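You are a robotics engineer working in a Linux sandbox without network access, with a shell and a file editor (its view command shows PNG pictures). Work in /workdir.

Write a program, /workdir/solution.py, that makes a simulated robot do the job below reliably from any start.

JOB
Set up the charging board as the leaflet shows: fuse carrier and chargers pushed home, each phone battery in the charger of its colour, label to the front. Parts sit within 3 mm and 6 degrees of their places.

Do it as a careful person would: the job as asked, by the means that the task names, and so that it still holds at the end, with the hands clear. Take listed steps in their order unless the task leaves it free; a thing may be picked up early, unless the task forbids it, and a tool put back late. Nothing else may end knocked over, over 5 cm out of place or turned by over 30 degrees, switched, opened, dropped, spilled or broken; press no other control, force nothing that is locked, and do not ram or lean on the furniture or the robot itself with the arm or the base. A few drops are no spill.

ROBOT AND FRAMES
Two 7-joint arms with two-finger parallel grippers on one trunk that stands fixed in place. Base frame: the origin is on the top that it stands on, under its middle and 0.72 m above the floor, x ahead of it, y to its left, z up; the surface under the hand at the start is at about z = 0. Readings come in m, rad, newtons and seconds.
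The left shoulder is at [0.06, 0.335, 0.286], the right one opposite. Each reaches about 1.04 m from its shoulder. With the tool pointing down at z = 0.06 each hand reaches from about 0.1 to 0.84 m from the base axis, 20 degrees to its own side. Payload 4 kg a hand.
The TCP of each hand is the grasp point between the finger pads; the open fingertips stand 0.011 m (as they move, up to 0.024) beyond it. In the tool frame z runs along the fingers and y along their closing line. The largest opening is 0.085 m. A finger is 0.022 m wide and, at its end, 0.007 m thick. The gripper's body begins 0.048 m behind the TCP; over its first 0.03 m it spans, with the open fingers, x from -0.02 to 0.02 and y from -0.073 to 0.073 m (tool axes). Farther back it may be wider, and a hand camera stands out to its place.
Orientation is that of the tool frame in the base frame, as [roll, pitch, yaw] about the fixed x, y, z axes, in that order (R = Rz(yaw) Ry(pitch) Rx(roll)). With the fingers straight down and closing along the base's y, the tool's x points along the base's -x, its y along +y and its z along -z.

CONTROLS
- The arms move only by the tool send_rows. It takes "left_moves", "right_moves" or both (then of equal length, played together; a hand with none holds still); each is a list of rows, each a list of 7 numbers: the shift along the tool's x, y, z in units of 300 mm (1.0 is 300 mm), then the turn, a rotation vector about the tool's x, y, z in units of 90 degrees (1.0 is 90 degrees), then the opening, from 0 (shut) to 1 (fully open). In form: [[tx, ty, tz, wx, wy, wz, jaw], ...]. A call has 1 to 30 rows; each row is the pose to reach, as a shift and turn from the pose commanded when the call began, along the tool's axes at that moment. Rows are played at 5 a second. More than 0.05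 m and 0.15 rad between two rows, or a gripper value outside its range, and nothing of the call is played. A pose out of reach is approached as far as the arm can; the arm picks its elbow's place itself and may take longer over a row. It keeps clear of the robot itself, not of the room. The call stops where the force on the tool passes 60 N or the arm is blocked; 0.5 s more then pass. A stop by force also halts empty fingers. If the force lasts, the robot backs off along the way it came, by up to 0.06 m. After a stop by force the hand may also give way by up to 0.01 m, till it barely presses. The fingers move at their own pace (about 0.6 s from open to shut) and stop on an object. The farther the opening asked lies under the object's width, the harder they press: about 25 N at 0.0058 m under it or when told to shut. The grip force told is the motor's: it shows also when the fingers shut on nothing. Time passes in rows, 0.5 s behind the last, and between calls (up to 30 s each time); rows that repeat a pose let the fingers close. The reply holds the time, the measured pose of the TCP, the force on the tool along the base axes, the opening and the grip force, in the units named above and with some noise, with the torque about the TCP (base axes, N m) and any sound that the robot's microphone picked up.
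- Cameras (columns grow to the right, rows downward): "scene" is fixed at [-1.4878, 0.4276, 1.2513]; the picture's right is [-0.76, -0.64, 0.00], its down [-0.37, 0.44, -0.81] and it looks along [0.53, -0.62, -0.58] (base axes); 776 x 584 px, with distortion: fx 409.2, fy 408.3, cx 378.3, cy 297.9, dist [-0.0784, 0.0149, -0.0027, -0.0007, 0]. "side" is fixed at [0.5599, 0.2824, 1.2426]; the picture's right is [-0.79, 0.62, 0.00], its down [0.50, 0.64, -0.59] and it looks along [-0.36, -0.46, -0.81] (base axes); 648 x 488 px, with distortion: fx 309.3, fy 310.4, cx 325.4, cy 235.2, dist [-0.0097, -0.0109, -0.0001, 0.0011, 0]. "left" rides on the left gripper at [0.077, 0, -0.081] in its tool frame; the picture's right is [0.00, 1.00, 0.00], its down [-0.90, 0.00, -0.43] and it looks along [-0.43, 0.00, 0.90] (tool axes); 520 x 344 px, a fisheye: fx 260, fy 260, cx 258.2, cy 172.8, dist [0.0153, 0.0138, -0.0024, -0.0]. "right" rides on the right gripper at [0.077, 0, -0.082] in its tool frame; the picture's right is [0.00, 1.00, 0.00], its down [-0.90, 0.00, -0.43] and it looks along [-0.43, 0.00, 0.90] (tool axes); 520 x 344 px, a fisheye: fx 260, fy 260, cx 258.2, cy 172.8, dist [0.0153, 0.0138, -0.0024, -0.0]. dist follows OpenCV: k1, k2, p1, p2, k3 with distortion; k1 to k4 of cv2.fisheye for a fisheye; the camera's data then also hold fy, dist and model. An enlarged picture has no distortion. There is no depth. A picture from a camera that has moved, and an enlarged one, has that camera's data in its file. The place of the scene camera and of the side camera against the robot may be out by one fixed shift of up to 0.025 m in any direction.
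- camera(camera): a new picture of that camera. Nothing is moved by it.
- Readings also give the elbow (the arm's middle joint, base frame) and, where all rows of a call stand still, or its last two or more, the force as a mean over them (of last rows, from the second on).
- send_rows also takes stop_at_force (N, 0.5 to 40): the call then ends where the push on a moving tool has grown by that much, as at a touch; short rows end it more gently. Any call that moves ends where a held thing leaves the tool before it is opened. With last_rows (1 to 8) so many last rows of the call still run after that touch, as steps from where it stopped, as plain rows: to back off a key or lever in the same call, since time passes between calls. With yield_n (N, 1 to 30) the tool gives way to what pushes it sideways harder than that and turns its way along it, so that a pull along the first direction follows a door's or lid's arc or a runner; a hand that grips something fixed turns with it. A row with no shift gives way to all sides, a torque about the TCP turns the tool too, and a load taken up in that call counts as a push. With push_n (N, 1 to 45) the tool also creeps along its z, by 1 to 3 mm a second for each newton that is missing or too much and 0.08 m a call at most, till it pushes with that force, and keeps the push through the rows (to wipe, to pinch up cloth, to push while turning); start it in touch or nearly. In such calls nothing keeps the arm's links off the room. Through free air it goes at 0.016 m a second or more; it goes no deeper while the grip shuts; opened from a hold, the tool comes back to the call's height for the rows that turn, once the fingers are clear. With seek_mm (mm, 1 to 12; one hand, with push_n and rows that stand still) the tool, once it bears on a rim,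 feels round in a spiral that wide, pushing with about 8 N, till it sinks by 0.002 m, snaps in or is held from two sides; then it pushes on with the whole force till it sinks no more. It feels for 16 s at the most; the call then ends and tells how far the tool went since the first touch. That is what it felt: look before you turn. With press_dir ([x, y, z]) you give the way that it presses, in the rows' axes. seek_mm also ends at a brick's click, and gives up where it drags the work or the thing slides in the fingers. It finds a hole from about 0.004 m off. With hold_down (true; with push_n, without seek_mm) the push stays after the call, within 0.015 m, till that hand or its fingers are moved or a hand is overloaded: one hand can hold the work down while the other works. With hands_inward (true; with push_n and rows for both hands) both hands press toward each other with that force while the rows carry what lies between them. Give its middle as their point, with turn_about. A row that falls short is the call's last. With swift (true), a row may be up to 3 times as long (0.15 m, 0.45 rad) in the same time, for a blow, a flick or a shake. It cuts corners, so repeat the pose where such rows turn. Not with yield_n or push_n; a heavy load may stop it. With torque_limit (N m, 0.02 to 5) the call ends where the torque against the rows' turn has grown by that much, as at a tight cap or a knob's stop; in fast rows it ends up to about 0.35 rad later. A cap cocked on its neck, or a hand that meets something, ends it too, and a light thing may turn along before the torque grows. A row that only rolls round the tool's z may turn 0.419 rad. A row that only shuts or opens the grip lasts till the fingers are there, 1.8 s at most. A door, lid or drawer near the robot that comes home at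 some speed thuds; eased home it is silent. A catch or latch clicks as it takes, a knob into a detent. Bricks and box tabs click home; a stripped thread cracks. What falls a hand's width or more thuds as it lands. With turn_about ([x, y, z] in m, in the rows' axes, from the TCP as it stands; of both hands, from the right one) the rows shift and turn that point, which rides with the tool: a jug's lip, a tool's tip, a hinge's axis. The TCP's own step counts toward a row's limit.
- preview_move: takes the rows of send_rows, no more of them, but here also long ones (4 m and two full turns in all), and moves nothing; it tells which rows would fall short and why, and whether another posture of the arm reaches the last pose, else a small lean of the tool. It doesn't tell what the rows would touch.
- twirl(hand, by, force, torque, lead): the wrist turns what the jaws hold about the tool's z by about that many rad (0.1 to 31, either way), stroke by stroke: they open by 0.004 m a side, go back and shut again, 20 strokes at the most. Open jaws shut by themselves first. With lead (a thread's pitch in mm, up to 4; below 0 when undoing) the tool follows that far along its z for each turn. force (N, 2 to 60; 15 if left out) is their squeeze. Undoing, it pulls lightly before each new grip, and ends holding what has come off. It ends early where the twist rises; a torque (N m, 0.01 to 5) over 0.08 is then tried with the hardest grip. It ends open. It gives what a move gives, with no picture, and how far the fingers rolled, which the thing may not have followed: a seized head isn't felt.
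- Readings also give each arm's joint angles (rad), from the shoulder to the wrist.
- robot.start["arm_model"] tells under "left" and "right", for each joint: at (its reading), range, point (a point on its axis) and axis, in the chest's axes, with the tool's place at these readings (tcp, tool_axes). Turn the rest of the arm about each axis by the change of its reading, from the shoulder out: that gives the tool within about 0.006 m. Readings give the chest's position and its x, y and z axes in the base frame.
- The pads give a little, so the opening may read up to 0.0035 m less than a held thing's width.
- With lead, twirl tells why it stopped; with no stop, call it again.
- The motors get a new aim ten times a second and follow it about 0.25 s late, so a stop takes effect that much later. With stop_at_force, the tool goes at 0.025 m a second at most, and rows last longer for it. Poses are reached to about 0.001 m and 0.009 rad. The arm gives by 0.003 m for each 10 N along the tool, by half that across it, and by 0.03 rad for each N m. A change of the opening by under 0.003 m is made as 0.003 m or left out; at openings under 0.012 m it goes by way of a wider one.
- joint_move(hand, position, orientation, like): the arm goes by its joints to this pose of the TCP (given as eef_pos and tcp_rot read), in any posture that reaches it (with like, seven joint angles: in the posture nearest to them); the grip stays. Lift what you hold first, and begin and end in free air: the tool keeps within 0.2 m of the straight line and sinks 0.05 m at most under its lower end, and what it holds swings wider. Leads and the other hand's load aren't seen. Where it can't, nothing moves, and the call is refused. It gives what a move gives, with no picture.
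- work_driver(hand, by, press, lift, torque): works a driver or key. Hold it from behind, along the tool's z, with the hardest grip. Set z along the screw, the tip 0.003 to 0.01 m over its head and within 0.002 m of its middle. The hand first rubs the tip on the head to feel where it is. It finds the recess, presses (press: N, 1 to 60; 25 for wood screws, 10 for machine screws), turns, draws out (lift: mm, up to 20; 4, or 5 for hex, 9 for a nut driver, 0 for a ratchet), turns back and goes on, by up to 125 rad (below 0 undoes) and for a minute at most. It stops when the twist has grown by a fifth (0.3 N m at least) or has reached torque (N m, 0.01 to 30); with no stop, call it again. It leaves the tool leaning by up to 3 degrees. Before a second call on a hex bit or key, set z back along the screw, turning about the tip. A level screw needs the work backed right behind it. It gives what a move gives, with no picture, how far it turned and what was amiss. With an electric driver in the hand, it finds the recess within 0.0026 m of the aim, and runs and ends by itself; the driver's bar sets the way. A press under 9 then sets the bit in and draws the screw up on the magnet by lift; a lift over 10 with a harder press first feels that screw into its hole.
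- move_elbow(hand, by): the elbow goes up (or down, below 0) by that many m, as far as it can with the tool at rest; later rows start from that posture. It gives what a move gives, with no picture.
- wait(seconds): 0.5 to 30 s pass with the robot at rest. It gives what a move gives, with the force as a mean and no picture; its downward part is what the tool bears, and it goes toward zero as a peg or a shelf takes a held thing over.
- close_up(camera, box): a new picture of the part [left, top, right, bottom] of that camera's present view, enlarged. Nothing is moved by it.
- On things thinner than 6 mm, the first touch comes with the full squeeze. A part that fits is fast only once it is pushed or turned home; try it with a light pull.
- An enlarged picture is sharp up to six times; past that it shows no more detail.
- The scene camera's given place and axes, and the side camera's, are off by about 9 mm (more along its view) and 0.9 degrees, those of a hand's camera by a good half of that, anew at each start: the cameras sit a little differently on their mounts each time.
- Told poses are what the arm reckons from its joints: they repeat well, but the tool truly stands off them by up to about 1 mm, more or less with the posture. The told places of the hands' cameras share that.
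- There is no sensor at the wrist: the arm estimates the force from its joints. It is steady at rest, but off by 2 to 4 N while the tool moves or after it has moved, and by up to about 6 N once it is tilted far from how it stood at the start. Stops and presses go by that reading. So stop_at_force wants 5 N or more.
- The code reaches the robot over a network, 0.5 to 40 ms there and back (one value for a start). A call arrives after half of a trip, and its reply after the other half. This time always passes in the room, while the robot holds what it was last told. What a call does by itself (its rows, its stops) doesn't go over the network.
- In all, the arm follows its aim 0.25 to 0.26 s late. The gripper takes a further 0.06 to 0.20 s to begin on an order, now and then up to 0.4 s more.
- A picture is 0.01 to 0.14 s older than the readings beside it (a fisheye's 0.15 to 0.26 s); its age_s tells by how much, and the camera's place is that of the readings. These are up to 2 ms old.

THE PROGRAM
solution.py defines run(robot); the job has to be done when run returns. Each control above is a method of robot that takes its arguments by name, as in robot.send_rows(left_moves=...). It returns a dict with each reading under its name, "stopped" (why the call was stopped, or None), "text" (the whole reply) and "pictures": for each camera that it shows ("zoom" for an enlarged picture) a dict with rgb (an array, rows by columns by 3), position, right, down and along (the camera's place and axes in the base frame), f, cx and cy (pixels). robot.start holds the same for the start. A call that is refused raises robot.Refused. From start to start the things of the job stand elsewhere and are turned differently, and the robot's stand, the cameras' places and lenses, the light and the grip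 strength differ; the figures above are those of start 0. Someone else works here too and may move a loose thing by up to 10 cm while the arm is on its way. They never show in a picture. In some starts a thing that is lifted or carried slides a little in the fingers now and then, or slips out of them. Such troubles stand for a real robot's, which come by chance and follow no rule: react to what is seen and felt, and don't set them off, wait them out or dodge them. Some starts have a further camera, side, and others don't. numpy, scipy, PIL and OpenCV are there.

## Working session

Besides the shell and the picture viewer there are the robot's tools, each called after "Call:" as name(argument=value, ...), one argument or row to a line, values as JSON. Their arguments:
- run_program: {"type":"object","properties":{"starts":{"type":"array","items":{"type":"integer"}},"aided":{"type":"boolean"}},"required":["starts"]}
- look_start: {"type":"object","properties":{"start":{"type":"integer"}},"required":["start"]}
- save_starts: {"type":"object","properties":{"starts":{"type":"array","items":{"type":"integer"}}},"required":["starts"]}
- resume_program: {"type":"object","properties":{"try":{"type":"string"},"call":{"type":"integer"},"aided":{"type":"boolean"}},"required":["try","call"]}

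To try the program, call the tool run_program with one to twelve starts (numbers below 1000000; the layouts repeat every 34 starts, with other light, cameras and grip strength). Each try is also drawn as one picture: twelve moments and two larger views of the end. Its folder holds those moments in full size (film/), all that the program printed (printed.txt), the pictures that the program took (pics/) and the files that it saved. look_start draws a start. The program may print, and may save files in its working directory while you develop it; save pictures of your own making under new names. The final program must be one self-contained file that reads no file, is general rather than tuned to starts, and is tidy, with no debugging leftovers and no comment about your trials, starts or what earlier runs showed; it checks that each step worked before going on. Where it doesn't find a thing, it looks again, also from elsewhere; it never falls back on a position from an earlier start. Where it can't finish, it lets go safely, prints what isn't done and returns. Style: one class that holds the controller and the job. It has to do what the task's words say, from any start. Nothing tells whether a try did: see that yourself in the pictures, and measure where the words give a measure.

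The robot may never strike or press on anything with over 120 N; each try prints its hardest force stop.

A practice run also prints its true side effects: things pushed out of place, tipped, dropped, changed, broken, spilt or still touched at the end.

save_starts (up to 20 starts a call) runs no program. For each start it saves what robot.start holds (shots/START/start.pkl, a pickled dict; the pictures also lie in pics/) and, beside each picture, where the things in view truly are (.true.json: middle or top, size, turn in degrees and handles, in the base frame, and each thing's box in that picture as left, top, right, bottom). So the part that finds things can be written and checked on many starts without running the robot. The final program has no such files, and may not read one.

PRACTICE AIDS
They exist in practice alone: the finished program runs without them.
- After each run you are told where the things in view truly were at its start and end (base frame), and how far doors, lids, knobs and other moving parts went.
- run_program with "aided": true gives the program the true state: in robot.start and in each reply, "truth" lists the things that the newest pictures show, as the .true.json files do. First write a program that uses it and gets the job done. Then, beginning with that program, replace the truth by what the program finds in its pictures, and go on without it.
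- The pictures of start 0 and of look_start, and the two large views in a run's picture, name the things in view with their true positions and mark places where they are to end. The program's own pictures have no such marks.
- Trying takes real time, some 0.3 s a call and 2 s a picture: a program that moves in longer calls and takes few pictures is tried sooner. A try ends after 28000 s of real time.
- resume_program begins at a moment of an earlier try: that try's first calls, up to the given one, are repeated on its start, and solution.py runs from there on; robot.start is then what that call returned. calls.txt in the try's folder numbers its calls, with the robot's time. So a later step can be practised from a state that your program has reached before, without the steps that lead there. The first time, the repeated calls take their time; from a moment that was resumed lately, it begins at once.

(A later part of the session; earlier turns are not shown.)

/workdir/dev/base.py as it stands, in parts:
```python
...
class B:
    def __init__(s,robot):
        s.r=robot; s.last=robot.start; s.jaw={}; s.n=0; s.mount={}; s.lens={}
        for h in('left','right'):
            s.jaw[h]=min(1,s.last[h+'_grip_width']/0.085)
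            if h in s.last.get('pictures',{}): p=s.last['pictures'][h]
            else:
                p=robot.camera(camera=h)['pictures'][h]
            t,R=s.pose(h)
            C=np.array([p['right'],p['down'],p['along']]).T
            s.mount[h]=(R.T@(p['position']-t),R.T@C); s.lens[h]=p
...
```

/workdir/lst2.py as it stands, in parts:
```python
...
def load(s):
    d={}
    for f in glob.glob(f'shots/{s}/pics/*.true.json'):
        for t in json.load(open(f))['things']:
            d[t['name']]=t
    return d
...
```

Call:
run_program(
  starts=[0],
  aided=true,
)

```text
start 0: the program ran to its end; ended at 76 s after 68 calls; force stops 0; side effects: none; picture: runs/007_start0/film.png
truly, at the start (base frame, m): red phone battery middle [0.322, -0.351, 0.039], turned -90.0 degrees; yellow phone battery middle [0.322, -0.195, 0.039], turned -90.0 degrees; green phone battery middle [0.322, -0.403, 0.039], turned -90.0 degrees; blue phone battery middle [0.322, -0.247, 0.039], turned -90.0 degrees; orange phone battery middle [0.322, -0.299, 0.039], turned -90.0 degrees; fuse carrier middle [0.459, -0.344, 0.02], turned -173.0 degrees; red charger middle [0.322, 0.195, 0.044], turned -90.0 degrees; yellow charger middle [0.322, 0.055, 0.044], turned -90.0 degrees; green charger middle [0.322, 0.335, 0.044], turned -90.0 degrees; blue charger middle [0.322, 0.125, 0.044], turned -90.0 degrees; orange charger middle [0.322, 0.265, 0.044], turned -90.0 degrees; charging strip middle [0.458, -0.03, 0.037], turned -90.0 degrees; glue tube middle [0.63, 0.25, 0.042], turned -90.0 degrees; grey work mat middle [0.38, -0.03, 0.019], turned -90.0 degrees; charging leaflet middle [0.675, -0.03, 0.133], turned -90.0 degrees; paste jar middle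 [0.63, 0.34, 0.036], turned -90.0 degrees
truly, at the end (base frame, m): red phone battery middle [0.322, -0.351, 0.039], turned -90.0 degrees; yellow phone battery middle [0.322, -0.195, 0.039], turned -90.0 degrees; green phone battery middle [0.322, -0.403, 0.039], turned -90.0 degrees; blue phone battery middle [0.322, -0.247, 0.039], turned -90.0 degrees; orange phone battery middle [0.322, -0.299, 0.039], turned -90.0 degrees; fuse carrier middle [0.459, -0.344, 0.02], turned -173.0 degrees; red charger middle [0.322, 0.195, 0.044], turned -90.0 degrees; yellow charger middle [0.322, 0.055, 0.044], turned -90.0 degrees; green charger middle [0.322, 0.335, 0.044], turned -90.0 degrees; blue charger middle [0.322, 0.125, 0.044], turned -90.0 degrees; orange charger middle [0.322, 0.265, 0.044], turned -90.0 degrees; grey work mat middle [0.38, -0.03, 0.019], turned -90.0 degrees; charging strip middle [0.458, -0.03, 0.037], turned -90.0 degrees; charging leaflet middle [0.675, -0.03, 0.133], turned -90.0 degrees; glue tube middle [0.63, 0.25, 0.042], turned -90.0 degrees; blue cloth middle [0.273, 0.469, 0.021], its own corners [[0.346, 0.557, 0.001], [0.238, 0.537, 0.001], [0.216, 0.378, 0.001], [0.391, 0.474, 0.015]], 22% lying open
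.0851 0.1 j7 1.48 None
go [ 0.3565 -0.1951  0.1137] right t 49.2 [0.3563, -0.194, 0.1134] [-3.136, -0.445, 3.141] F [0.3, -0.5, 1.0] T [0.19, 0.19, -0.15] w 0.0851 0.0 j7 2.491 None
go [ 0.2977 -0.1951  0.1177] right t 52.5 [0.2978, -0.196, 0.1181] [3.135, 0.298, -3.14] F [-1.1, 0.0, 1.2] T [0.24, -0.07, 0.17] w 0.0851 0.0 j7 1.169 None
go [ 0.3174 -0.188   0.121 ] right t 54.8 [0.3175, -0.1874, 0.1208] [3.14, 0.099, 2.14] F [-1.0, 0.0, 1.4] T [0.0, -0.09, 0.06] w 0.0851 0.1 j7 0.803 None
go [ 0.3462 -0.1939  0.1177] right t 58.8 [0.3461, -0.1944, 0.1179] [3.138, 0.299, 0.038] F [-1.8, -0.1, -0.5] T [-0.03, 0.0, -0.12] w 0.0851 0.1 j7 -0.494 None
go [ 0.35 -0.33  0.25] right t 61.7 [0.3504, -0.3297, 0.2497] [3.138, 0.0, 1.644] F [-1.7, 2.0, -0.2] T [-0.28, 0.0, -0.04] w 0.0851 0.1 j7 1.484 None
go [0.33 0.1  0.25] left t 64.0 [0.3312, 0.1011, 0.2503] [3.141, 0.0, 3.14] F [-1.3, -1.6, 0.3] T [0.34, -0.18, -0.1] w 0.0851 0.1 j7 2.274 None
go [0.3567 0.0539 0.1287] left t 66.2 [0.3566, 0.0529, 0.1289] [3.138, -0.436, -3.138] F [-0.6, -0.8, 1.1] T [0.17, -0.07, -0.15] w 0.0851 0.1 j7 2.327 None
go [0.2979 0.0539 0.1328] left t 68.2 [0.2982, 0.0536, 0.1329] [-3.136, 0.298, 3.141] F [0.3, -1.9, -1.2] T [0.4, 0.11, 0.06] w 0.0851 0.0 j7 1.506 None
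go [0.3167 0.0612 0.136 ] left t 70.5 [0.3161, 0.0611, 0.1363] [3.139, 0.096, 2.147] F [0.5, -0.7, -0.2] T [0.14, 0.14, -0.16] w 0.0851 0.0 j7 2.892 None
go [0.3209 0.0791 0.1328] left t 72.3 [0.321, 0.0793, 0.1325] [-3.138, 0.307, 1.571] F [-0.1, -0.9, 0.9] T [0.2, 0.05, -0.04] w 0.0851 0.2 j7 3.061 None
go [0.346  0.0571 0.1328] left t 74.4 [0.3261, 0.0736, 0.1334] [-3.142, 0.304, 1.159] F [-1.2, -0.6, 1.0] T [0.24, -0.16, 0.0] w 0.0851 0.1 j7 3.06 None
     ['left hand out of reach, approached as far as the arm can: row 4 (row 4: joint 6, 7 at its end (1 is at the shoulder); short by 0.004 m and 0.14 rad)']
go [0.3386 0.0375 0.1328] left t 75.1 [0.3254, 0.073, 0.1335] [3.141, 0.302, 1.15] F [-0.1, -1.2, 1.7] T [0.35, 0.01, -0.14] w 0.0851 0.0 j7 3.067 None
     ['left hand out of reach, approached as far as the arm can: row 1 (row 1: joint 6, 7 at its end (1 is at the shoulder); short by 0.003 m and 0.122 rad)']
go [0.3236 0.016  0.1265] left t 75.8 [0.324, 0.0728, 0.1332] [3.141, 0.302, 1.15] F [0.0, -1.2, 1.3] T [0.32, 0.01, -0.14] w 0.0851 0.1 j7 3.061 None
     ['left hand out of reach, approached as far as the arm can: row 1 (row 1: joint 6, 7 at its end (1 is at the shoulder); short by 0.003 m and 0.122 rad)']
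```

```bash
cd /workdir; cat > dev/mont.py <<'E'
import sys,pickle,cv2,numpy as np,glob
def img(f):
    if f.endswith('.pkl'):
        r=pickle.load(open(f,'rb')); return list(r['pictures'].values())[0]['rgb'][:,:,::-1]
    return cv2.imread(f)
def mont(ims,cols=3,size=520,out='/tmp/m.png',names=None):
    rows=(len(ims)+cols-1)//cols
    W=np.zeros((rows*size,cols*size,3),np.uint8)
    for i,im in enumerate(ims):
        s=size/max(im.shape[:2]); im=cv2.resize(im,None,fx=s,fy=s,interpolation=cv2.INTER_AREA if s<1 else cv2.INTER_CUBIC) if s!=1 else im.copy()
        if names: cv2.putText(im,names[i],(4,16),0,0.5,(0,255,255),1)
        im=im[:size,:size]
        W[i//cols*size:i//cols*size+im.shape[0],i%cols*size:i%cols*size+im.shape[1]]=im
    cv2.imwrite(out,W)
if __name__=='__main__':
    cols,size=int(sys.argv[1]),int(sys.argv[2])
    fs=sys.argv[3:]
    mont([img(f) for f in fs],cols,size,names=[f.split('/')[-1][:-4] for f in fs])
E
cd runs/007_start0; python3 ../../dev/mont.py 4 400 s*.pkl; cp /tmp/m.png /tmp/m1.png;  python3 ../../dev/mont.py 3 520 f0*.pkl b0*.pkl;  cp /tmp/m.png /tmp/m2.png;  python3 ../../dev/mont.py 3 520 c0[0-4].pkl; head -20 printed.txt
```

```text
go [0.35 0.3  0.3 ] left t 1.6 [0.3497, 0.3007, 0.3007] [-3.138, 0.004, 3.14] F [0.0, -2.4, 0.5] T [0.42, -0.03, 0.03] w 0.0851 0.0 j7 3.06 None
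go [ 0.4643 -0.1001  0.1785] right t 3.2 [0.4637, -0.0996, 0.1777] [3.141, 0.002, -3.142] F [-0.7, -0.3, 2.2] T [0.04, -0.17, 0.07] w 0.0851 0.0 j7 2.035 None
go [ 0.5092 -0.1001  0.1669] right t 4.5 [0.5099, -0.1005, 0.1673] [3.138, -0.401, 3.141] F [-0.3, -1.2, 1.3] T [0.13, 0.16, -0.16] w 0.0851 0.1 j7 2.32 None
go [ 0.4296 -0.1001  0.1752] right t 6.5 [0.4293, -0.1002, 0.1757] [-3.135, 0.295, -3.138] F [-1.3, 1.3, -0.1] T [0.0, -0.28, -0.02] w 0.0851 0.1 j7 1.684 None
go [ 0.4624 -0.1046  0.1785] right t 8.6 [0.4626, -0.1047, 0.1787] [3.137, 0.003, 2.341] F [-1.7, 1.3, 1.1] T [-0.15, -0.2, 0.11] w 0.0851 0.1 j7 1.365 None
go [ 0.4579 -0.1063  0.1785] right t 10.5 [0.4573, -0.1065, 0.1787] [-3.141, 0.002, 1.573] F [-1.1, 1.4, 1.3] T [-0.19, -0.04, 0.12] w 0.0851 0.1 j7 0.719 None
go [ 0.458  -0.1512  0.1669] right t 11.8 [0.4581, -0.151, 0.1663] [-3.14, -0.401, 1.567] F [-0.9, 0.3, 0.0] T [-0.08, 0.02, -0.02] w 0.0851 0.0 j7 1.155 None
go [ 0.4235 -0.1064  0.1733] right t 13.4 [0.4233, -0.1064, 0.1734] [2.847, 0.0, 1.578] F [-2.8, 0.6, 1.0] T [-0.06, -0.41, 0.18] w 0.0851 0.0 j7 0.419 None
go [ 0.4533 -0.1042  0.1785] right t 15.5 [0.4536, -0.1039, 0.1785] [-3.141, -0.003, 0.74] F [-2.0, -0.9, 1.0] T [0.02, -0.22, 0.01] w 0.0851 0.1 j7 0.051 None
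go [ 0.4517 -0.1002  0.1785] right t 17.2 [0.4514, -0.1012, 0.1788] [-3.14, -0.002, 0.042] F [-1.3, -0.3, 0.2] T [0.16, -0.15, 0.02] w 0.0851 0.0 j7 -0.56 None
go [ 0.4176 -0.1016  0.1715] right t 18.6 [0.4178, -0.1012, 0.1715] [3.14, -0.298, 0.037] F [-1.5, 1.6, 0.1] T [-0.17, -0.19, 0.09] w 0.0851 0.1 j7 -0.941 None
go [ 0.4924 -0.1063  0.1733] right t 21.7 [0.4927, -0.1062, 0.1729] [-2.847, 0.002, 1.576] F [-0.8, 0.6, 1.2] T [-0.03, 0.07, -0.04] w 0.0851 0.1 j7 0.843 None
go [ 0.4539 -0.1348  0.1733] right t 24.4 [0.4529, -0.1344, 0.174] [2.845, 0.0, 2.841] F [-0.5, 0.1, -0.2] T [0.06, -0.08, 0.07] w 0.0851 0.1 j7 1.848 None
go [ 0.4742 -0.069   0.1733] right t 26.1 [0.4752, -0.0686, 0.1733] [-2.845, -0.002, 2.84] F [-0.2, 1.1, 0.9] T [-0.06, 0.18, 0.04] w 0.0851 0.2 j7 1.712 None
go [ 0.5178 -0.0302  0.3166] right t 28.3 [0.5132, -0.0346, 0.3035] [-3.109, -0.368, 3.107] F [-1.5, -0.9, 0.7] T [0.18, 0.01, -0.33] w 0.0851 0.2 j7 2.388 None
     ['right hand out of reach, approached as far as the arm can: row 4 (row 4: joint 6 at its end (1 is at the shoulder); short by 0.014 m and 0.052 rad)']
go [ 0.4926 -0.18    0.1057] right t 30.3 [0.4936, -0.1805, 0.1055] [3.141, -0.44, -3.138] F [0.3, 0.7, 1.4] T [-0.11, 0.28, -0.16] w 0.0851 0.0 j7 2.576 None
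go [ 0.44 -0.36  0.2 ] right t 31.8 [0.4388, -0.3594, 0.2005] [3.14, 0.005, -3.14] F [-1.6, 0.3, -0.2] T [0.0, -0.06, 0.02] w 0.0851 0.1 j7 2.887 None
go [ 0.4845 -0.352   0.0807] right t 33.4 [0.4843, -0.3526, 0.0802] [-3.137, -0.442, 3.135] F [-0.3, -1.8, 0.9] T [0.29, 0.12, -0.17] w 0.0851 0.0 j7 2.813 None
go [ 0.4359 -0.352   0.0886] right t 35.5 [0.4362, -0.3517, 0.0895] [3.14, 0.302, -3.136] F [-1.1, 1.3, 0.4] T [-0.08, -0.16, 0.19] w 0.0851 0.0 j7 2.246 None
```

View /tmp/m1.png

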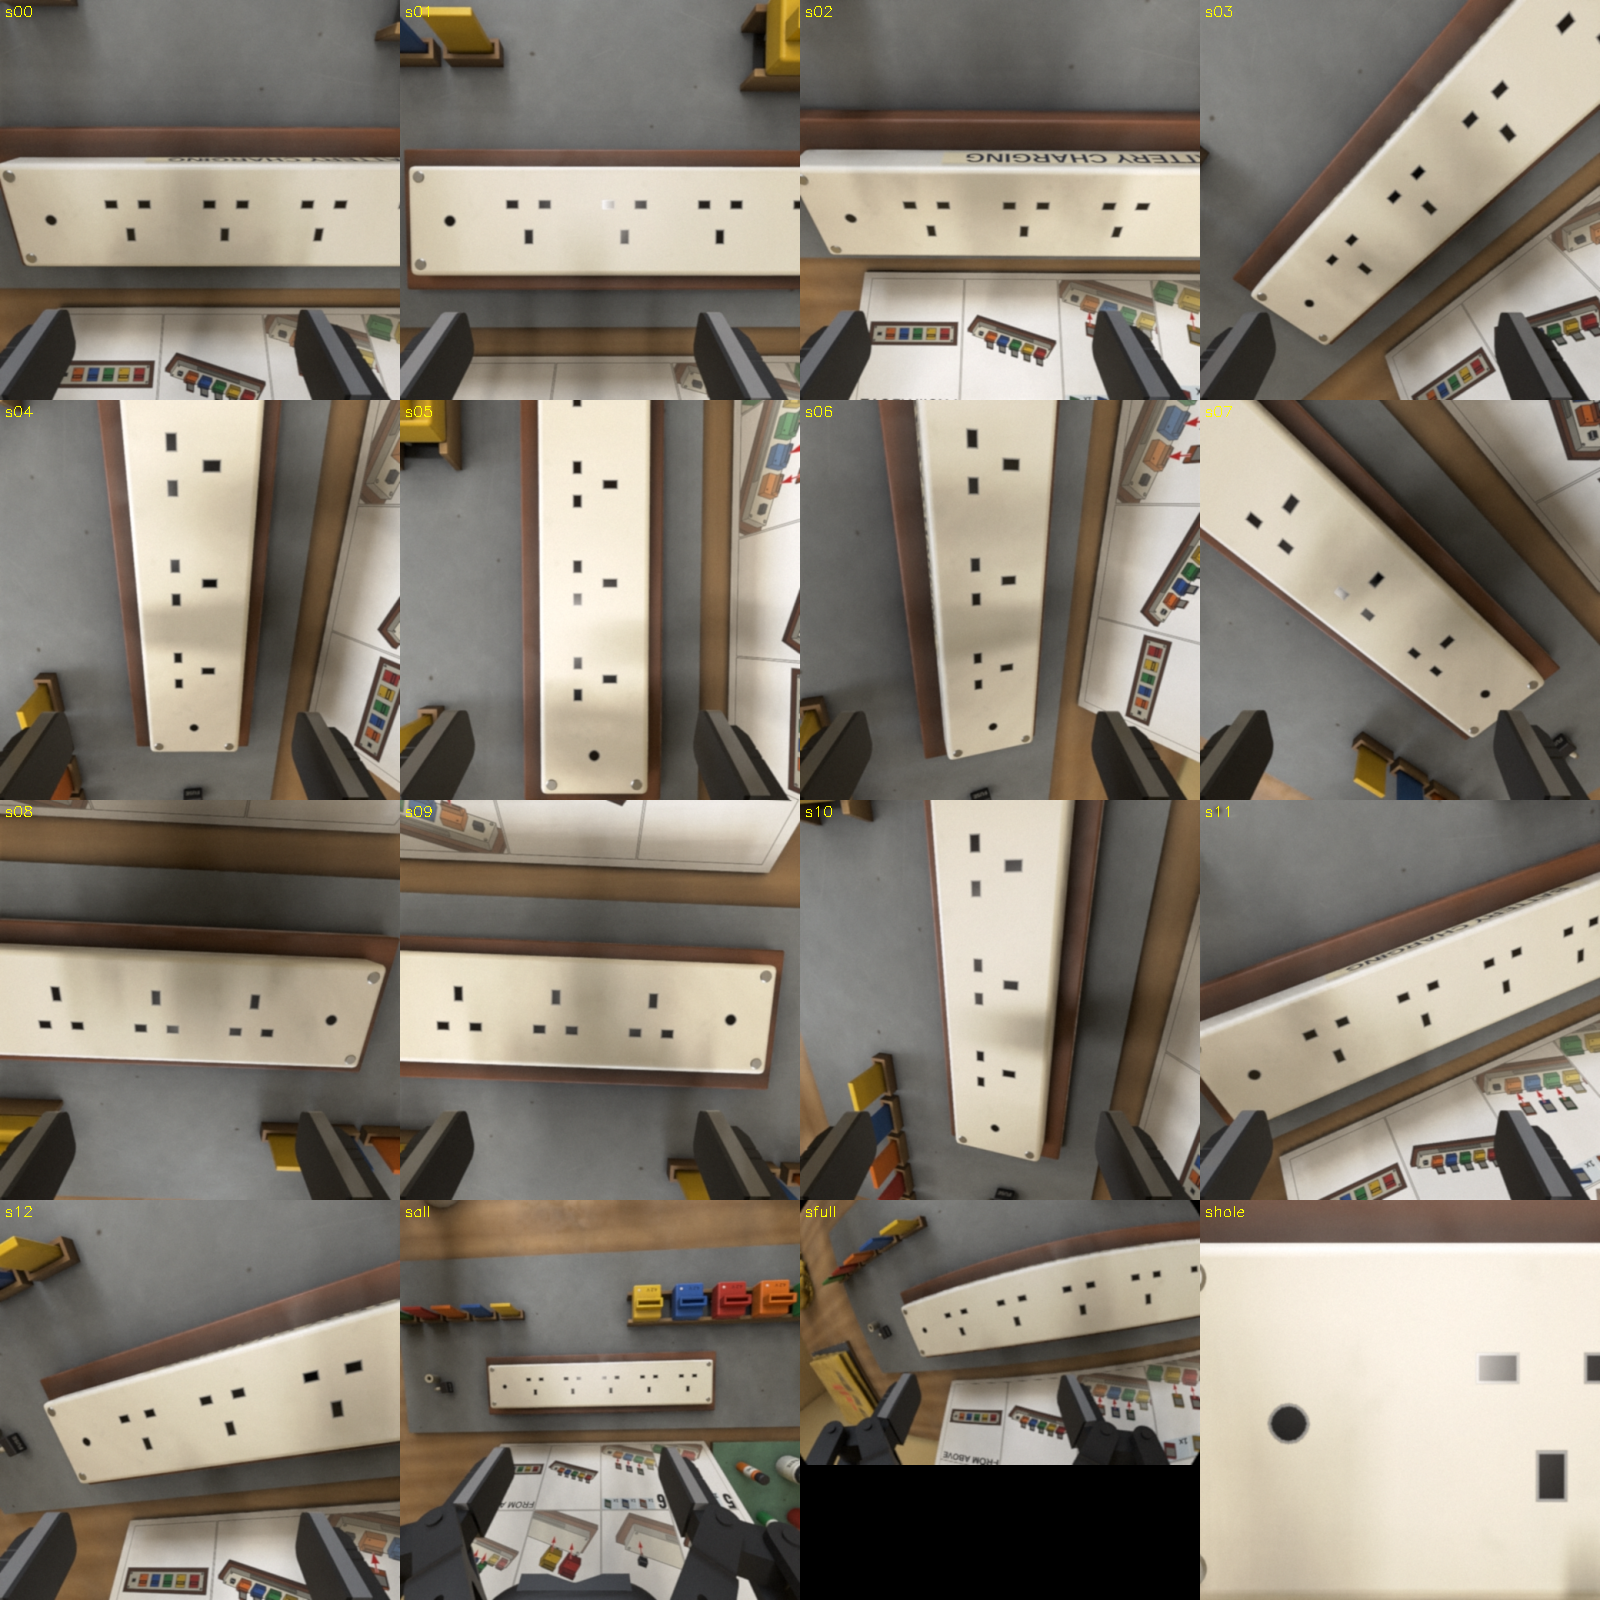

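View /tmp/m2.png

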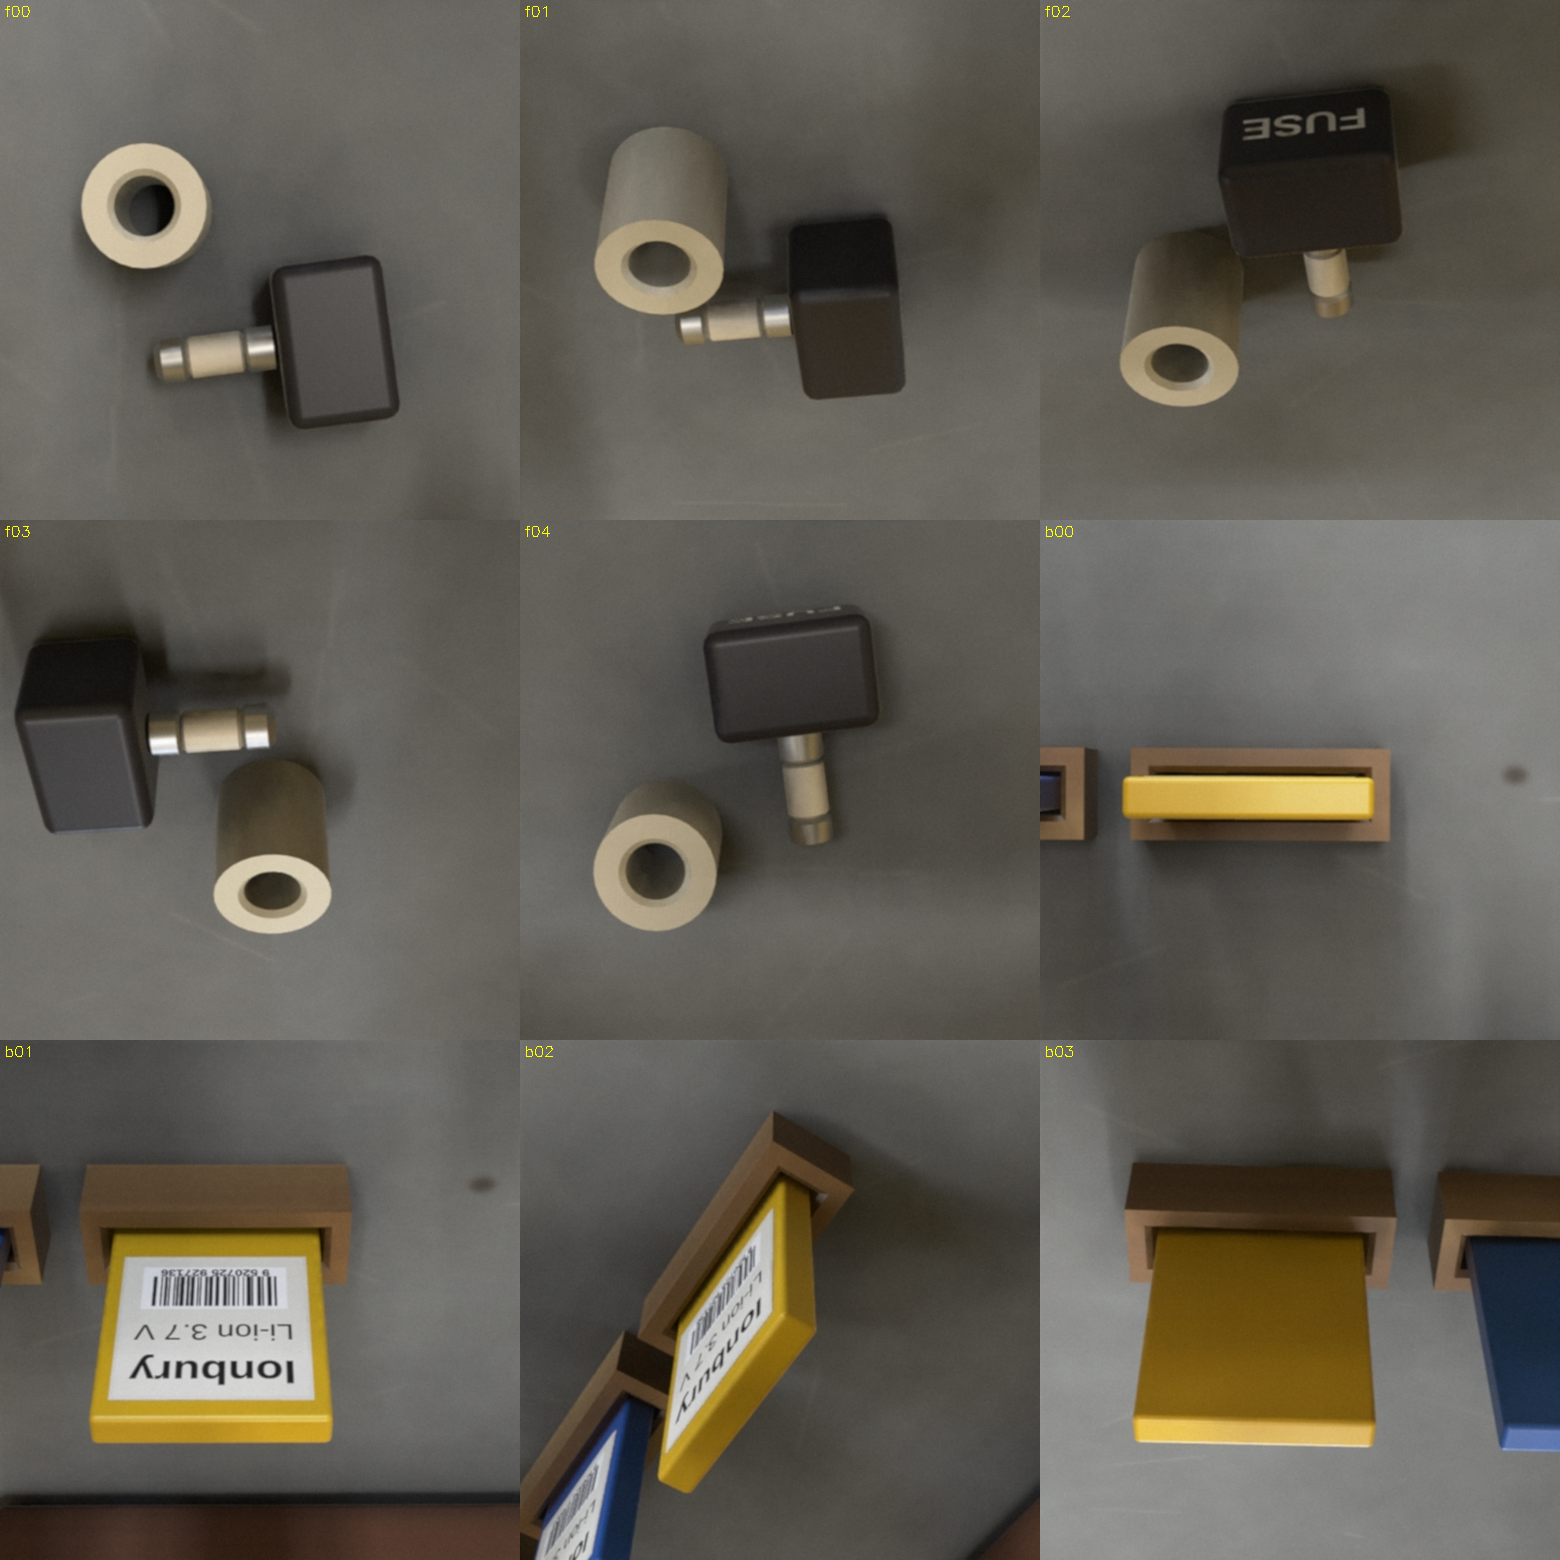

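View /tmp/m.png

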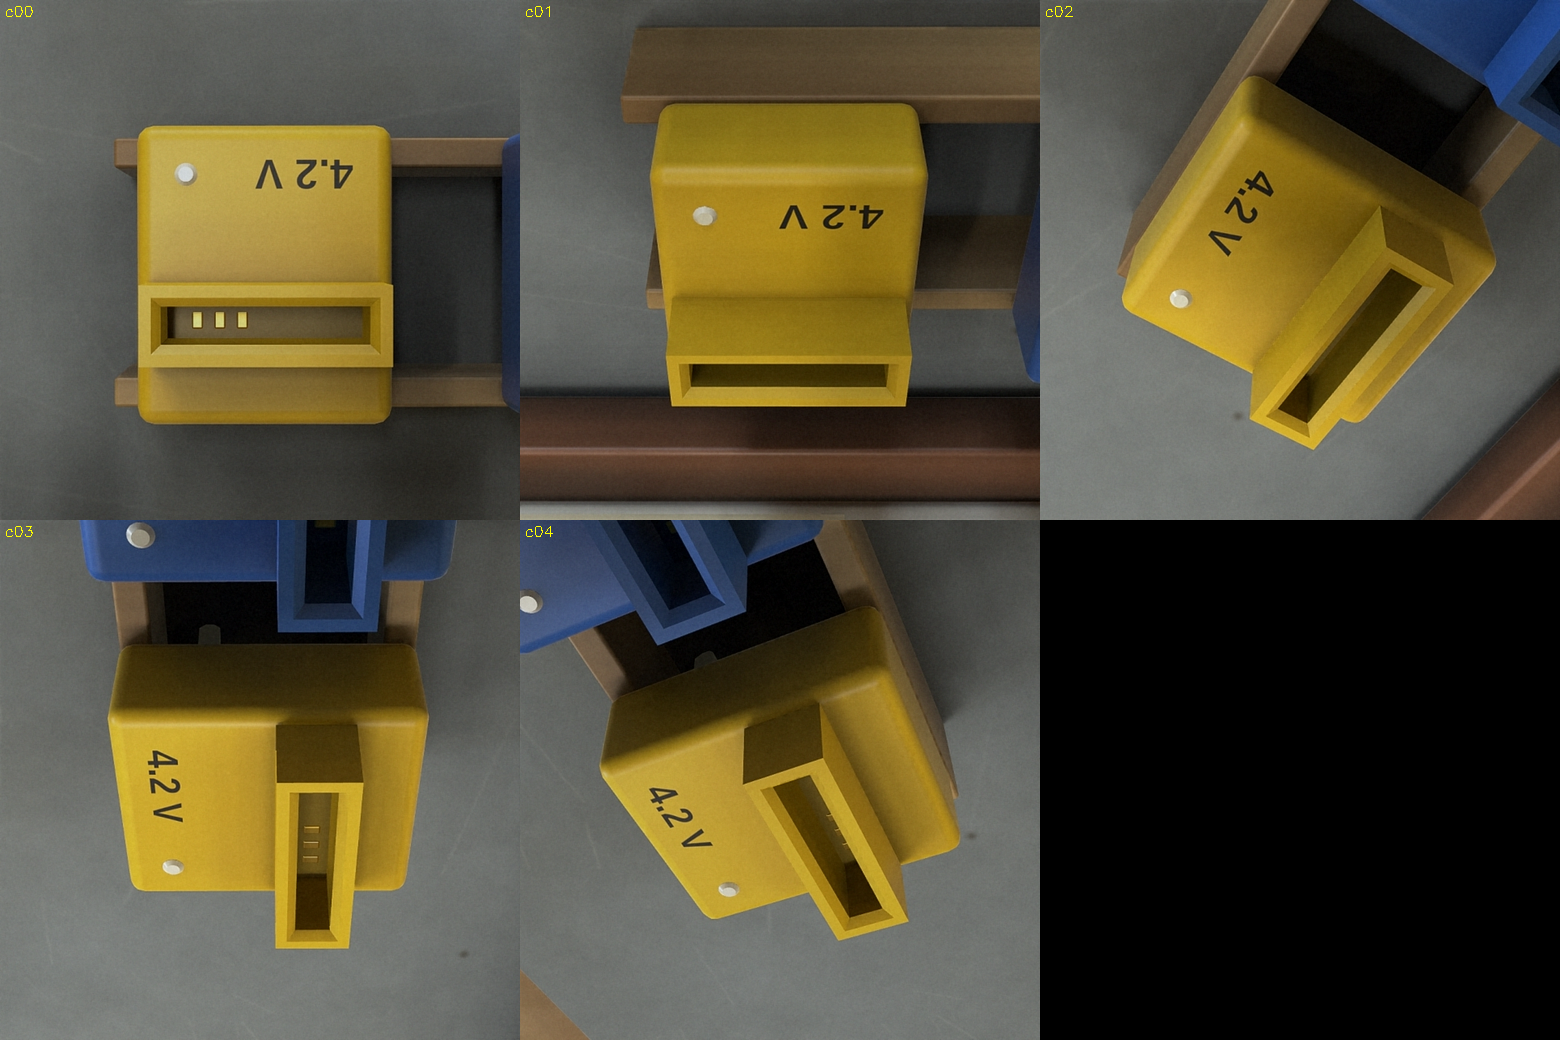

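```bash
cd /workdir; cat > dev/ba0.py <<'E'
import pickle,numpy as np,cv2,glob
from scipy.spatial.transform import Rotation as Rot
from scipy.optimize import least_squares
np.set_printoptions(precision=4,suppress=True,linewidth=160)
def load(f):
    r=pickle.load(open(f,'rb')); p=list(r['pictures'].values())[0]; h=r['hand']
    p['C']=np.array([p['right'],p['down'],p['along']]).T
    p['tcp']=np.array(r[h+'_eef_pos']); p['R']=Rot.from_euler('xyz',r[h+'_tcp_rot']).as_matrix()
    return p
def cam(p,m):
    return p['position']+p['C']@m[:3], p['C']@Rot.from_rotvec(m[3:6]).as_matrix()
def proj(p,P,m):
    o,C=cam(p,m); q=(np.atleast_2d(P)-o)@C
    return q[:,:2]/q[:,2:]*p['f']+[p['cx'],p['cy']]
def back(p,u,z,m):
    o,C=cam(p,m); d=np.c_[(np.atleast_2d(u)-[p['cx'],p['cy']])/p['f'],np.ones(len(np.atleast_2d(u)))]@C.T
    return o+d*((z-o[2])/d[:,2:])
def blobs(p):
    g=cv2.cvtColor(p['rgb'],cv2.COLOR_RGB2GRAY).astype(np.float32)
    bg=cv2.morphologyEx(g,cv2.MORPH_CLOSE,np.ones((31,31)))
    d=(bg-g)/bg
    n,l,st,c=cv2.connectedComponentsWithStats((d>0.3).astype(np.uint8))
    out=[]
    for i in range(1,n):
        if 40<st[i,4]<700 and st[i,2]<35 and st[i,3]<35 and st[i,0]>2 and st[i,1]>2 and st[i,0]+st[i,2]<517 and st[i,1]+st[i,3]<517:
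            m=cv2.dilate((l==i).astype(np.uint8),np.ones((5,5)))>0
            w=np.clip(d[m]/np.percentile(d[m],85),0.15,0.7)-0.15; y,x=np.nonzero(m)
            out.append([(w*x).sum()/w.sum(),(w*y).sum()/w.sum()])
    return np.array(out)
if __name__=='__main__':
    ps=[load(f) for f in sorted(glob.glob('runs/007_start0/s[01]*.pkl'))]
    for p in ps: print(p['R'].T@(p['position']-p['tcp']), Rot.from_matrix(p['R'].T@p['C']).as_rotvec())
    m=np.zeros(6)
    pa=load('runs/007_start0/s01.pkl'); print(back(pa,blobs(pa),0.062,m))
    H=[[0.458,-0.212,0.062]]
    for k in range(5):
        y=-0.16+0.064*k
        H+=[[0.447,y-0.011,.062],[0.447,y+0.011,.062],[0.469,y,.062]]
    H=np.array(H)
    W=back(pa,blobs(pa),0.062,m); W=W[np.abs(W[:,0]-0.458)<0.022]
    H[:,:2]+=np.median([w-H[np.argmin(np.linalg.norm(H-w,axis=1))] for w in W],axis=0)[:2]
    for it,tol in enumerate([0.009,0.005,0.003]):
        obs=[]
        for i,p in enumerate(ps):
            u=blobs(p); W=back(p,u,H[0,2],m)
            for a,w in zip(u,W):
                d=np.linalg.norm(H-w,axis=1); j=np.argmin(d)
                if d[j]<tol: obs.append((i,j,a))
        def res(x):
            HH=np.c_[x[7:].reshape(-1,2),np.full(16,x[6])]
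            return np.concatenate([proj(ps[i],HH[j],x[:6])[0]-a for i,j,a in obs]+[(x[7:]-H[:,:2].ravel())])
        s=least_squares(res,np.r_[m,H[0,2],H[:,:2].ravel()],loss='soft_l1',x_scale=0.001)
        m=s.x[:6]; H=np.c_[s.x[7:].reshape(-1,2),np.full(16,s.x[6])]
        r=s.fun[:2*len(obs)].reshape(-1,2)
        print(len(obs),m,np.sqrt((r**2).mean()))
    print(H*1000)
    I=np.array([o[0] for o in obs])
    for i in range(len(ps)): print(i,(I==i).sum(),r[I==i].mean(0),r[I==i].std(0),ps[i]['f'])
E
python3 dev/ba0.py
```

```text
[ 0.0767  0.0002 -0.081 ] [-0.3474 -0.347   1.541 ]
[ 0.0767 -0.     -0.0811] [-0.3469 -0.3488  1.5393]
[ 0.0773  0.     -0.0812] [-0.3493 -0.3483  1.541 ]
[ 0.0769 -0.0003 -0.081 ] [-0.3484 -0.3488  1.5409]
[ 0.0767 -0.0003 -0.0809] [-0.3486 -0.3477  1.5408]
[ 0.0767 -0.0003 -0.0811] [-0.3475 -0.3499  1.5397]
[ 0.0771 -0.0001 -0.0812] [-0.3472 -0.3485  1.5403]
[ 0.0768 -0.0001 -0.0812] [-0.3496 -0.3473  1.5401]
[ 0.0768  0.0001 -0.0813] [-0.349  -0.3495  1.5401]
[ 0.0768  0.0002 -0.081 ] [-0.3485 -0.35    1.54  ]
[ 0.0769  0.     -0.0809] [-0.3479 -0.3503  1.5395]
[ 0.0768 -0.0001 -0.0814] [-0.3475 -0.3466  1.5408]
[ 0.0769 -0.     -0.0812] [-0.3477 -0.3479  1.541 ]
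[[ 0.4226 -0.1561  0.062 ]
 [ 0.4326 -0.2258  0.062 ]
 [ 0.4511 -0.1612  0.062 ]
 [ 0.4511 -0.1388  0.062 ]
 [ 0.4511 -0.0721  0.062 ]
 [ 0.4511 -0.0281  0.062 ]
 [ 0.451  -0.0057  0.062 ]
 [ 0.4626 -0.2046  0.062 ]
 [ 0.4735 -0.15    0.062 ]
 [ 0.4736 -0.0832  0.062 ]
 [ 0.4734 -0.0169  0.062 ]
 [ 0.4931 -0.2258  0.062 ]
 [ 0.535  -0.1987  0.062 ]
 [ 0.5685 -0.0421  0.062 ]
 [ 0.5782 -0.0312  0.062 ]]
66 [ 0.0026 -0.0056  0.022  -0.0016  0.0117 -0.0355] 5.858647639421282
131 [ 0.0044 -0.0004 -0.0155  0.0048  0.0144 -0.0263] 0.7735678494491106
131 [ 0.0044 -0.0004 -0.0156  0.0048  0.0144 -0.0263] 0.7735538784121717
[[ 463.2797 -205.0931   60.6983]
 [ 449.4558 -158.5748   60.6983]
 [ 448.7199 -134.3113   60.6983]
 [ 473.3197 -145.7422   60.6983]
 [ 447.2613  -86.331    60.6983]
 [ 446.5063  -62.1061   60.6983]
 [ 471.1413  -73.5592   60.6983]
 [ 445.0407  -14.2339   60.6983]
 [ 444.2904   10.079    60.6983]
 [ 468.9303   -1.3654   60.6983]
 [ 443.1868   57.3009   60.6983]
 [ 451.1177   53.2196   60.6983]
 [ 466.9667   70.7412   60.6983]
 [ 451.1177   95.2196   60.6983]
 [ 451.1177  117.2196   60.6983]
 [ 473.1177  106.2196   60.6983]]
0 10 [ 0.3002 -0.4234] [0.1284 0.1075] 389.5
1 9 [1.134  0.2651] [0.4431 0.305 ] 391.5
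2 10 [-0.4212  0.0278] [0.204  0.4461] 393.4
3 11 [ 0.6476 -1.4805] [0.2428 0.4726] 389.9
4 10 [-0.274   0.2968] [0.2345 0.2248] 390.2
5 10 [ 0.2645 -0.3615] [0.5025 0.1436] 389.5
6 10 [-0.4949  2.2483] [0.2687 0.9357] 391.4
7 9 [-0.6329 -0.0653] [0.1963 0.1888] 392.1
8 10 [ 0.3243 -0.334 ] [0.3437 0.2655] 391.2
9 10 [ 0.1549 -0.0037] [0.3144 0.1849] 390.5
10 10 [ 0.3023 -0.3255] [0.1096 0.4568] 389.4
11 12 [-0.2204  0.1965] [0.2285 0.2549] 393.8
12 10 [-0.9305  0.856 ] [0.2112 0.0883] 390.1
```

```bash
cd /workdir; cat > dev/ba1.py <<'E'
import sys; sys.path.insert(0,'dev')
from ba0 import *
ps=[load(f) for f in sorted(glob.glob('runs/007_start0/s[01]*.pkl'))+['runs/007_start0/sall.pkl']]
def pat(x):
    a,b,pitch,fy,fx=x[4:9]
    H=[[fx,-fy]]
    for k in range(5):
        y=pitch*k
        H+=[[-b/2,y-a/2],[-b/2,y+a/2],[b/2,y]]
    H=np.array(H); c,s=np.cos(x[3]),np.sin(x[3])
    return np.c_[H@np.array([[c,s],[-s,c]])+x[:2],np.full(16,x[2])]
x=np.array([0.460,-0.148,0.062,0,0.0222,0.0222,0.066,0.054,0]); m=np.zeros(6)
def blobs2(p):
    g=cv2.cvtColor(p['rgb'],cv2.COLOR_RGB2GRAY).astype(np.float32)
    bg=cv2.morphologyEx(g,cv2.MORPH_CLOSE,np.ones((31,31)))
    d=(bg-g)/bg
    n,l,st,c=cv2.connectedComponentsWithStats((d>0.3).astype(np.uint8))
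    out=[]
    for i in range(1,n):
        if 8<st[i,4]<700 and st[i,2]<35 and st[i,3]<35 and st[i,0]>2 and st[i,1]>2 and st[i,0]+st[i,2]<517 and st[i,1]+st[i,3]<517:
            m=cv2.dilate((l==i).astype(np.uint8),np.ones((5,5)))>0
            w=np.clip(d[m]/np.percentile(d[m],85),0.15,0.7)-0.15; y,x=np.nonzero(m)
            out.append([(w*x).sum()/w.sum(),(w*y).sum()/w.sum()])
    return np.array(out)
U=[blobs2(p) for p in ps]
for fix in [1,0]:
  for it,tol in enumerate([0.009,0.005,0.003]):
    H=pat(x); obs=[]
    for i,p in enumerate(ps):
        u=U[i]; W=back(p,u,H[0,2],m)
        for a,w in zip(u,W):
            d=np.linalg.norm(H-w,axis=1); j=np.argmin(d)
            if d[j]<tol: obs.append((i,j,a))
    def res(v):
        HH=pat(v[6:])
        return np.concatenate([proj(ps[i],HH[j],v[:6])[0]-a for i,j,a in obs]+[[(v[12]-0.066)*1e6*fix]])
    s=least_squares(res,np.r_[m,x],loss='soft_l1',x_scale=0.001)
    m=s.x[:6]; x=s.x[6:]
    r=s.fun[:2*len(obs)].reshape(-1,2)
    print(len(obs),m*1000,x*1000,np.sqrt((r**2).mean()))
I=np.array([o[0] for o in obs])
for i in range(len(ps)): print(i,(I==i).sum(),r[I==i].mean(0),r[I==i].std(0),ps[i]['f'])
# per view free pose
for i,p in enumerate(ps):
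    H=pat(x)
    s=least_squares(lambda d:np.concatenate([proj(p,H[j],m+d)[0]-a for k,j,a in obs if k==i]),np.zeros(6),x_scale=0.001)
    print(i,s.x*1000,np.sqrt((s.fun**2).mean()))
E
python3 dev/ba1.py
```

```text
110 [  5.2388  -2.0438   3.6357   5.4263   7.473  -16.8064] [ 460.3664 -142.2025   60.666    18.8866   22.2298   22.1582   66.       54.0048    0.2557] 0.6774927529766792
145 [  5.0353  -1.8348   3.8649   6.4419   8.6575 -16.8103] [ 460.4493 -142.1217   60.688    19.5131   22.2345   22.1711   66.       53.9817    0.2754] 0.7767166346625812
145 [  5.0353  -1.8348   3.8649   6.4419   8.6575 -16.8103] [ 460.4493 -142.1217   60.688    19.5131   22.2345   22.1711   66.       53.9817    0.2754] 0.776716635623469
145 [  4.6782  -1.5665   2.4178   7.094   10.726  -19.0042] [ 460.5753 -142.4097   60.6925   22.1426   22.3858   22.3253   66.4619   54.3337    0.2785] 0.7700448618883021
145 [  4.6782  -1.5665   2.4178   7.094   10.726  -19.0042] [ 460.5754 -142.4097   60.6925   22.1427   22.3858   22.3253   66.4619   54.3337    0.2785] 0.7700448080343324
145 [  4.6782  -1.5665   2.4178   7.094   10.726  -19.0042] [ 460.5754 -142.4097   60.6925   22.1427   22.3858   22.3253   66.4619   54.3337    0.2785] 0.7700448065277349
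0 10 [ 0.2198 -0.3305] [0.1175 0.1064] 389.5
1 9 [1.3516 0.2305] [0.3749 0.2239] 391.5
2 10 [-0.3571  0.0157] [0.1534 0.338 ] 393.4
3 11 [ 0.6117 -1.7691] [0.177  0.4095] 389.9
4 10 [-0.1705  0.227 ] [0.2757 0.2853] 390.2
5 10 [ 0.315  -0.2395] [0.3931 0.2335] 389.5
6 10 [-0.4189  2.3872] [0.2774 0.8978] 391.4
7 9 [-0.6268  0.0501] [0.2831 0.2045] 392.1
8 10 [ 0.1741 -0.3985] [0.3958 0.2853] 391.2
9 10 [0.2241 0.021 ] [0.2882 0.1092] 390.5
10 10 [ 0.1957 -0.4275] [0.1485 0.4643] 389.4
11 12 [-0.2619  0.2551] [0.1619 0.2046] 393.8
12 10 [-1.0113  0.7332] [0.2203 0.0935] 390.1
13 14 [-0.0653 -0.0487] [0.1938 0.1503] 254.9
0 [ 0.3889 -1.9008 -0.349  -8.4272 -1.2629 -0.5386] 0.027699312170910387
1 [ 1.6143 -0.7921 -0.7064 -4.5934 -3.806  -2.0375] 0.07170746872669305
2 [ -1.3165  -2.5107  -0.152  -12.0791   4.6212   3.15  ] 0.03715834374742647
3 [-0.3681 -2.3186 -0.4882 -7.1362  3.0803  1.5093] 0.042233443101420874
4 [ 0.0825 -1.3735 -0.2728 -6.9597 -1.2694  1.7751] 0.06022503343498731
5 [ 0.6244 -1.1555 -0.0532 -4.3508 -1.7678 -3.4995] 0.11521128268859329
6 [-0.0539  1.0974  0.9345  0.3951 -1.2442  2.1759] 0.028292424749819387
7 [-1.0691 -0.6429  0.1644 -3.086   2.7736  2.7706] 0.0534587711687509
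8 [ 0.4255 -0.4831  0.6696 -1.1782 -1.9286  2.2088] 0.06942160142885229
9 [ 1.4693 -1.7417  0.3677 -8.0945 -6.0992 -1.1315] 0.05338568389277984
10 [  0.112   -2.895   -0.1919 -12.0173   0.0333  -1.7992] 0.0673103225022739
11 [-0.8162 -0.7291  0.09   -4.3109  3.3707 -2.0769] 0.03223458700309004
12 [ -0.4438  -2.1546  -0.0731 -12.3125  -0.5084   3.191 ] 0.036355902067926125
13 [ 2.4517 -0.5454 -0.7428 -1.6159 -6.5997 -2.4611] 0.03218259045311302
```

```bash
cd /workdir; cat >> dev/ba1.py <<'E'
print('screws etc. in strip frame')
H=pat(x); c,s_=np.cos(x[3]),np.sin(x[3])
def loc(W): return (W[:,:2]-x[:2])@np.array([[c,-s_],[s_,c]])
for i in [1,13,9]:
    p=ps[i]
    s=least_squares(lambda d:np.concatenate([proj(p,H[j],m+d)[0]-a for k,j,a in obs if k==i]),np.zeros(6),x_scale=0.001)
    print(i,loc(back(p,U[i],x[2],m+s.x))[np.abs(loc(back(p,U[i],x[2],m+s.x))[:,0])<0.04]*1000)
    # rectified
    gx,gy=np.meshgrid(np.arange(-0.07,0.07,0.00025),np.arange(-0.12,0.36,0.00025),indexing='ij')
    L=np.c_[gx.ravel(),gy.ravel()]@np.array([[c,s_],[-s_,c]])+x[:2]
    u=proj(p,np.c_[L,np.full(len(L),x[2])],m+s.x).reshape(gx.shape+(2,)).astype(np.float32)
    im=cv2.remap(p['rgb'][:,:,::-1],u[...,0],u[...,1],cv2.INTER_CUBIC)
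    for v in range(0,1920,40): cv2.line(im,(v,0),(v,8),(0,255,255))
    for v in range(0,560,40): cv2.line(im,(0,v),(8,v),(0,255,255))
    cv2.imwrite(f'/tmp/r{i}.png',im)
cv2.imwrite('/tmp/m.png',np.vstack([cv2.imread(f'/tmp/r{i}.png') for i in (1,13)]))
E
python3 dev/ba1.py | sed -n '/screws/,$p'
```

```text
screws etc. in strip frame
1 [[-39.5728  -6.1188]
 [-38.9734   7.0714]
 [-29.5946 -75.2936]
 [-11.1866 -11.1763]
 [-11.1589  11.1341]
 [-11.1588  77.6823]
 [-11.1806 121.7406]
 [-11.1955 144.1323]
 [  0.2428 -54.3207]
 [ 11.156   -0.0306]
 [ 11.2758  66.5392]
 [ 11.1419 132.9254]
 [ 30.5804 -75.2663]
 [ 39.7456   8.65  ]
 [ 39.625   16.535 ]]
13 [[ -29.6201  301.1053]
 [ -29.4063  -75.4112]
 [ -11.1525  210.5333]
 [ -11.1549  254.6684]
 [ -11.0858  277.0335]
 [ -17.6846 -190.2737]
 [  -2.0261 -162.3691]
 [ -11.1694  144.1838]
 [ -11.1714  188.1958]
 [ -11.1747  -11.24  ]
 [ -11.1703   11.0861]
 [ -11.165    55.2154]
 [   0.2152  -54.3112]
 [  11.143   199.3749]
 [  11.1614  265.9019]
 [  11.1876   66.4072]
 [  11.28    132.9763]
 [  11.2361   -0.0144]
 [  30.7861  301.0506]]
9 [[ 39.5523 -25.6797]
 [ 30.6488 -75.2981]
 [ 11.2132 132.8996]
 [ 11.1516  66.4722]
 [ 11.2122  -0.0166]
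 [  0.3055 -54.3485]
 [-11.1416 144.1197]
 [-11.1466 121.6925]
 [-11.1343  77.6685]
 [-11.2107  55.2108]
 [-11.1935  11.1511]
 [-11.1375 -11.1653]
 [-29.5039 -75.3939]]
```

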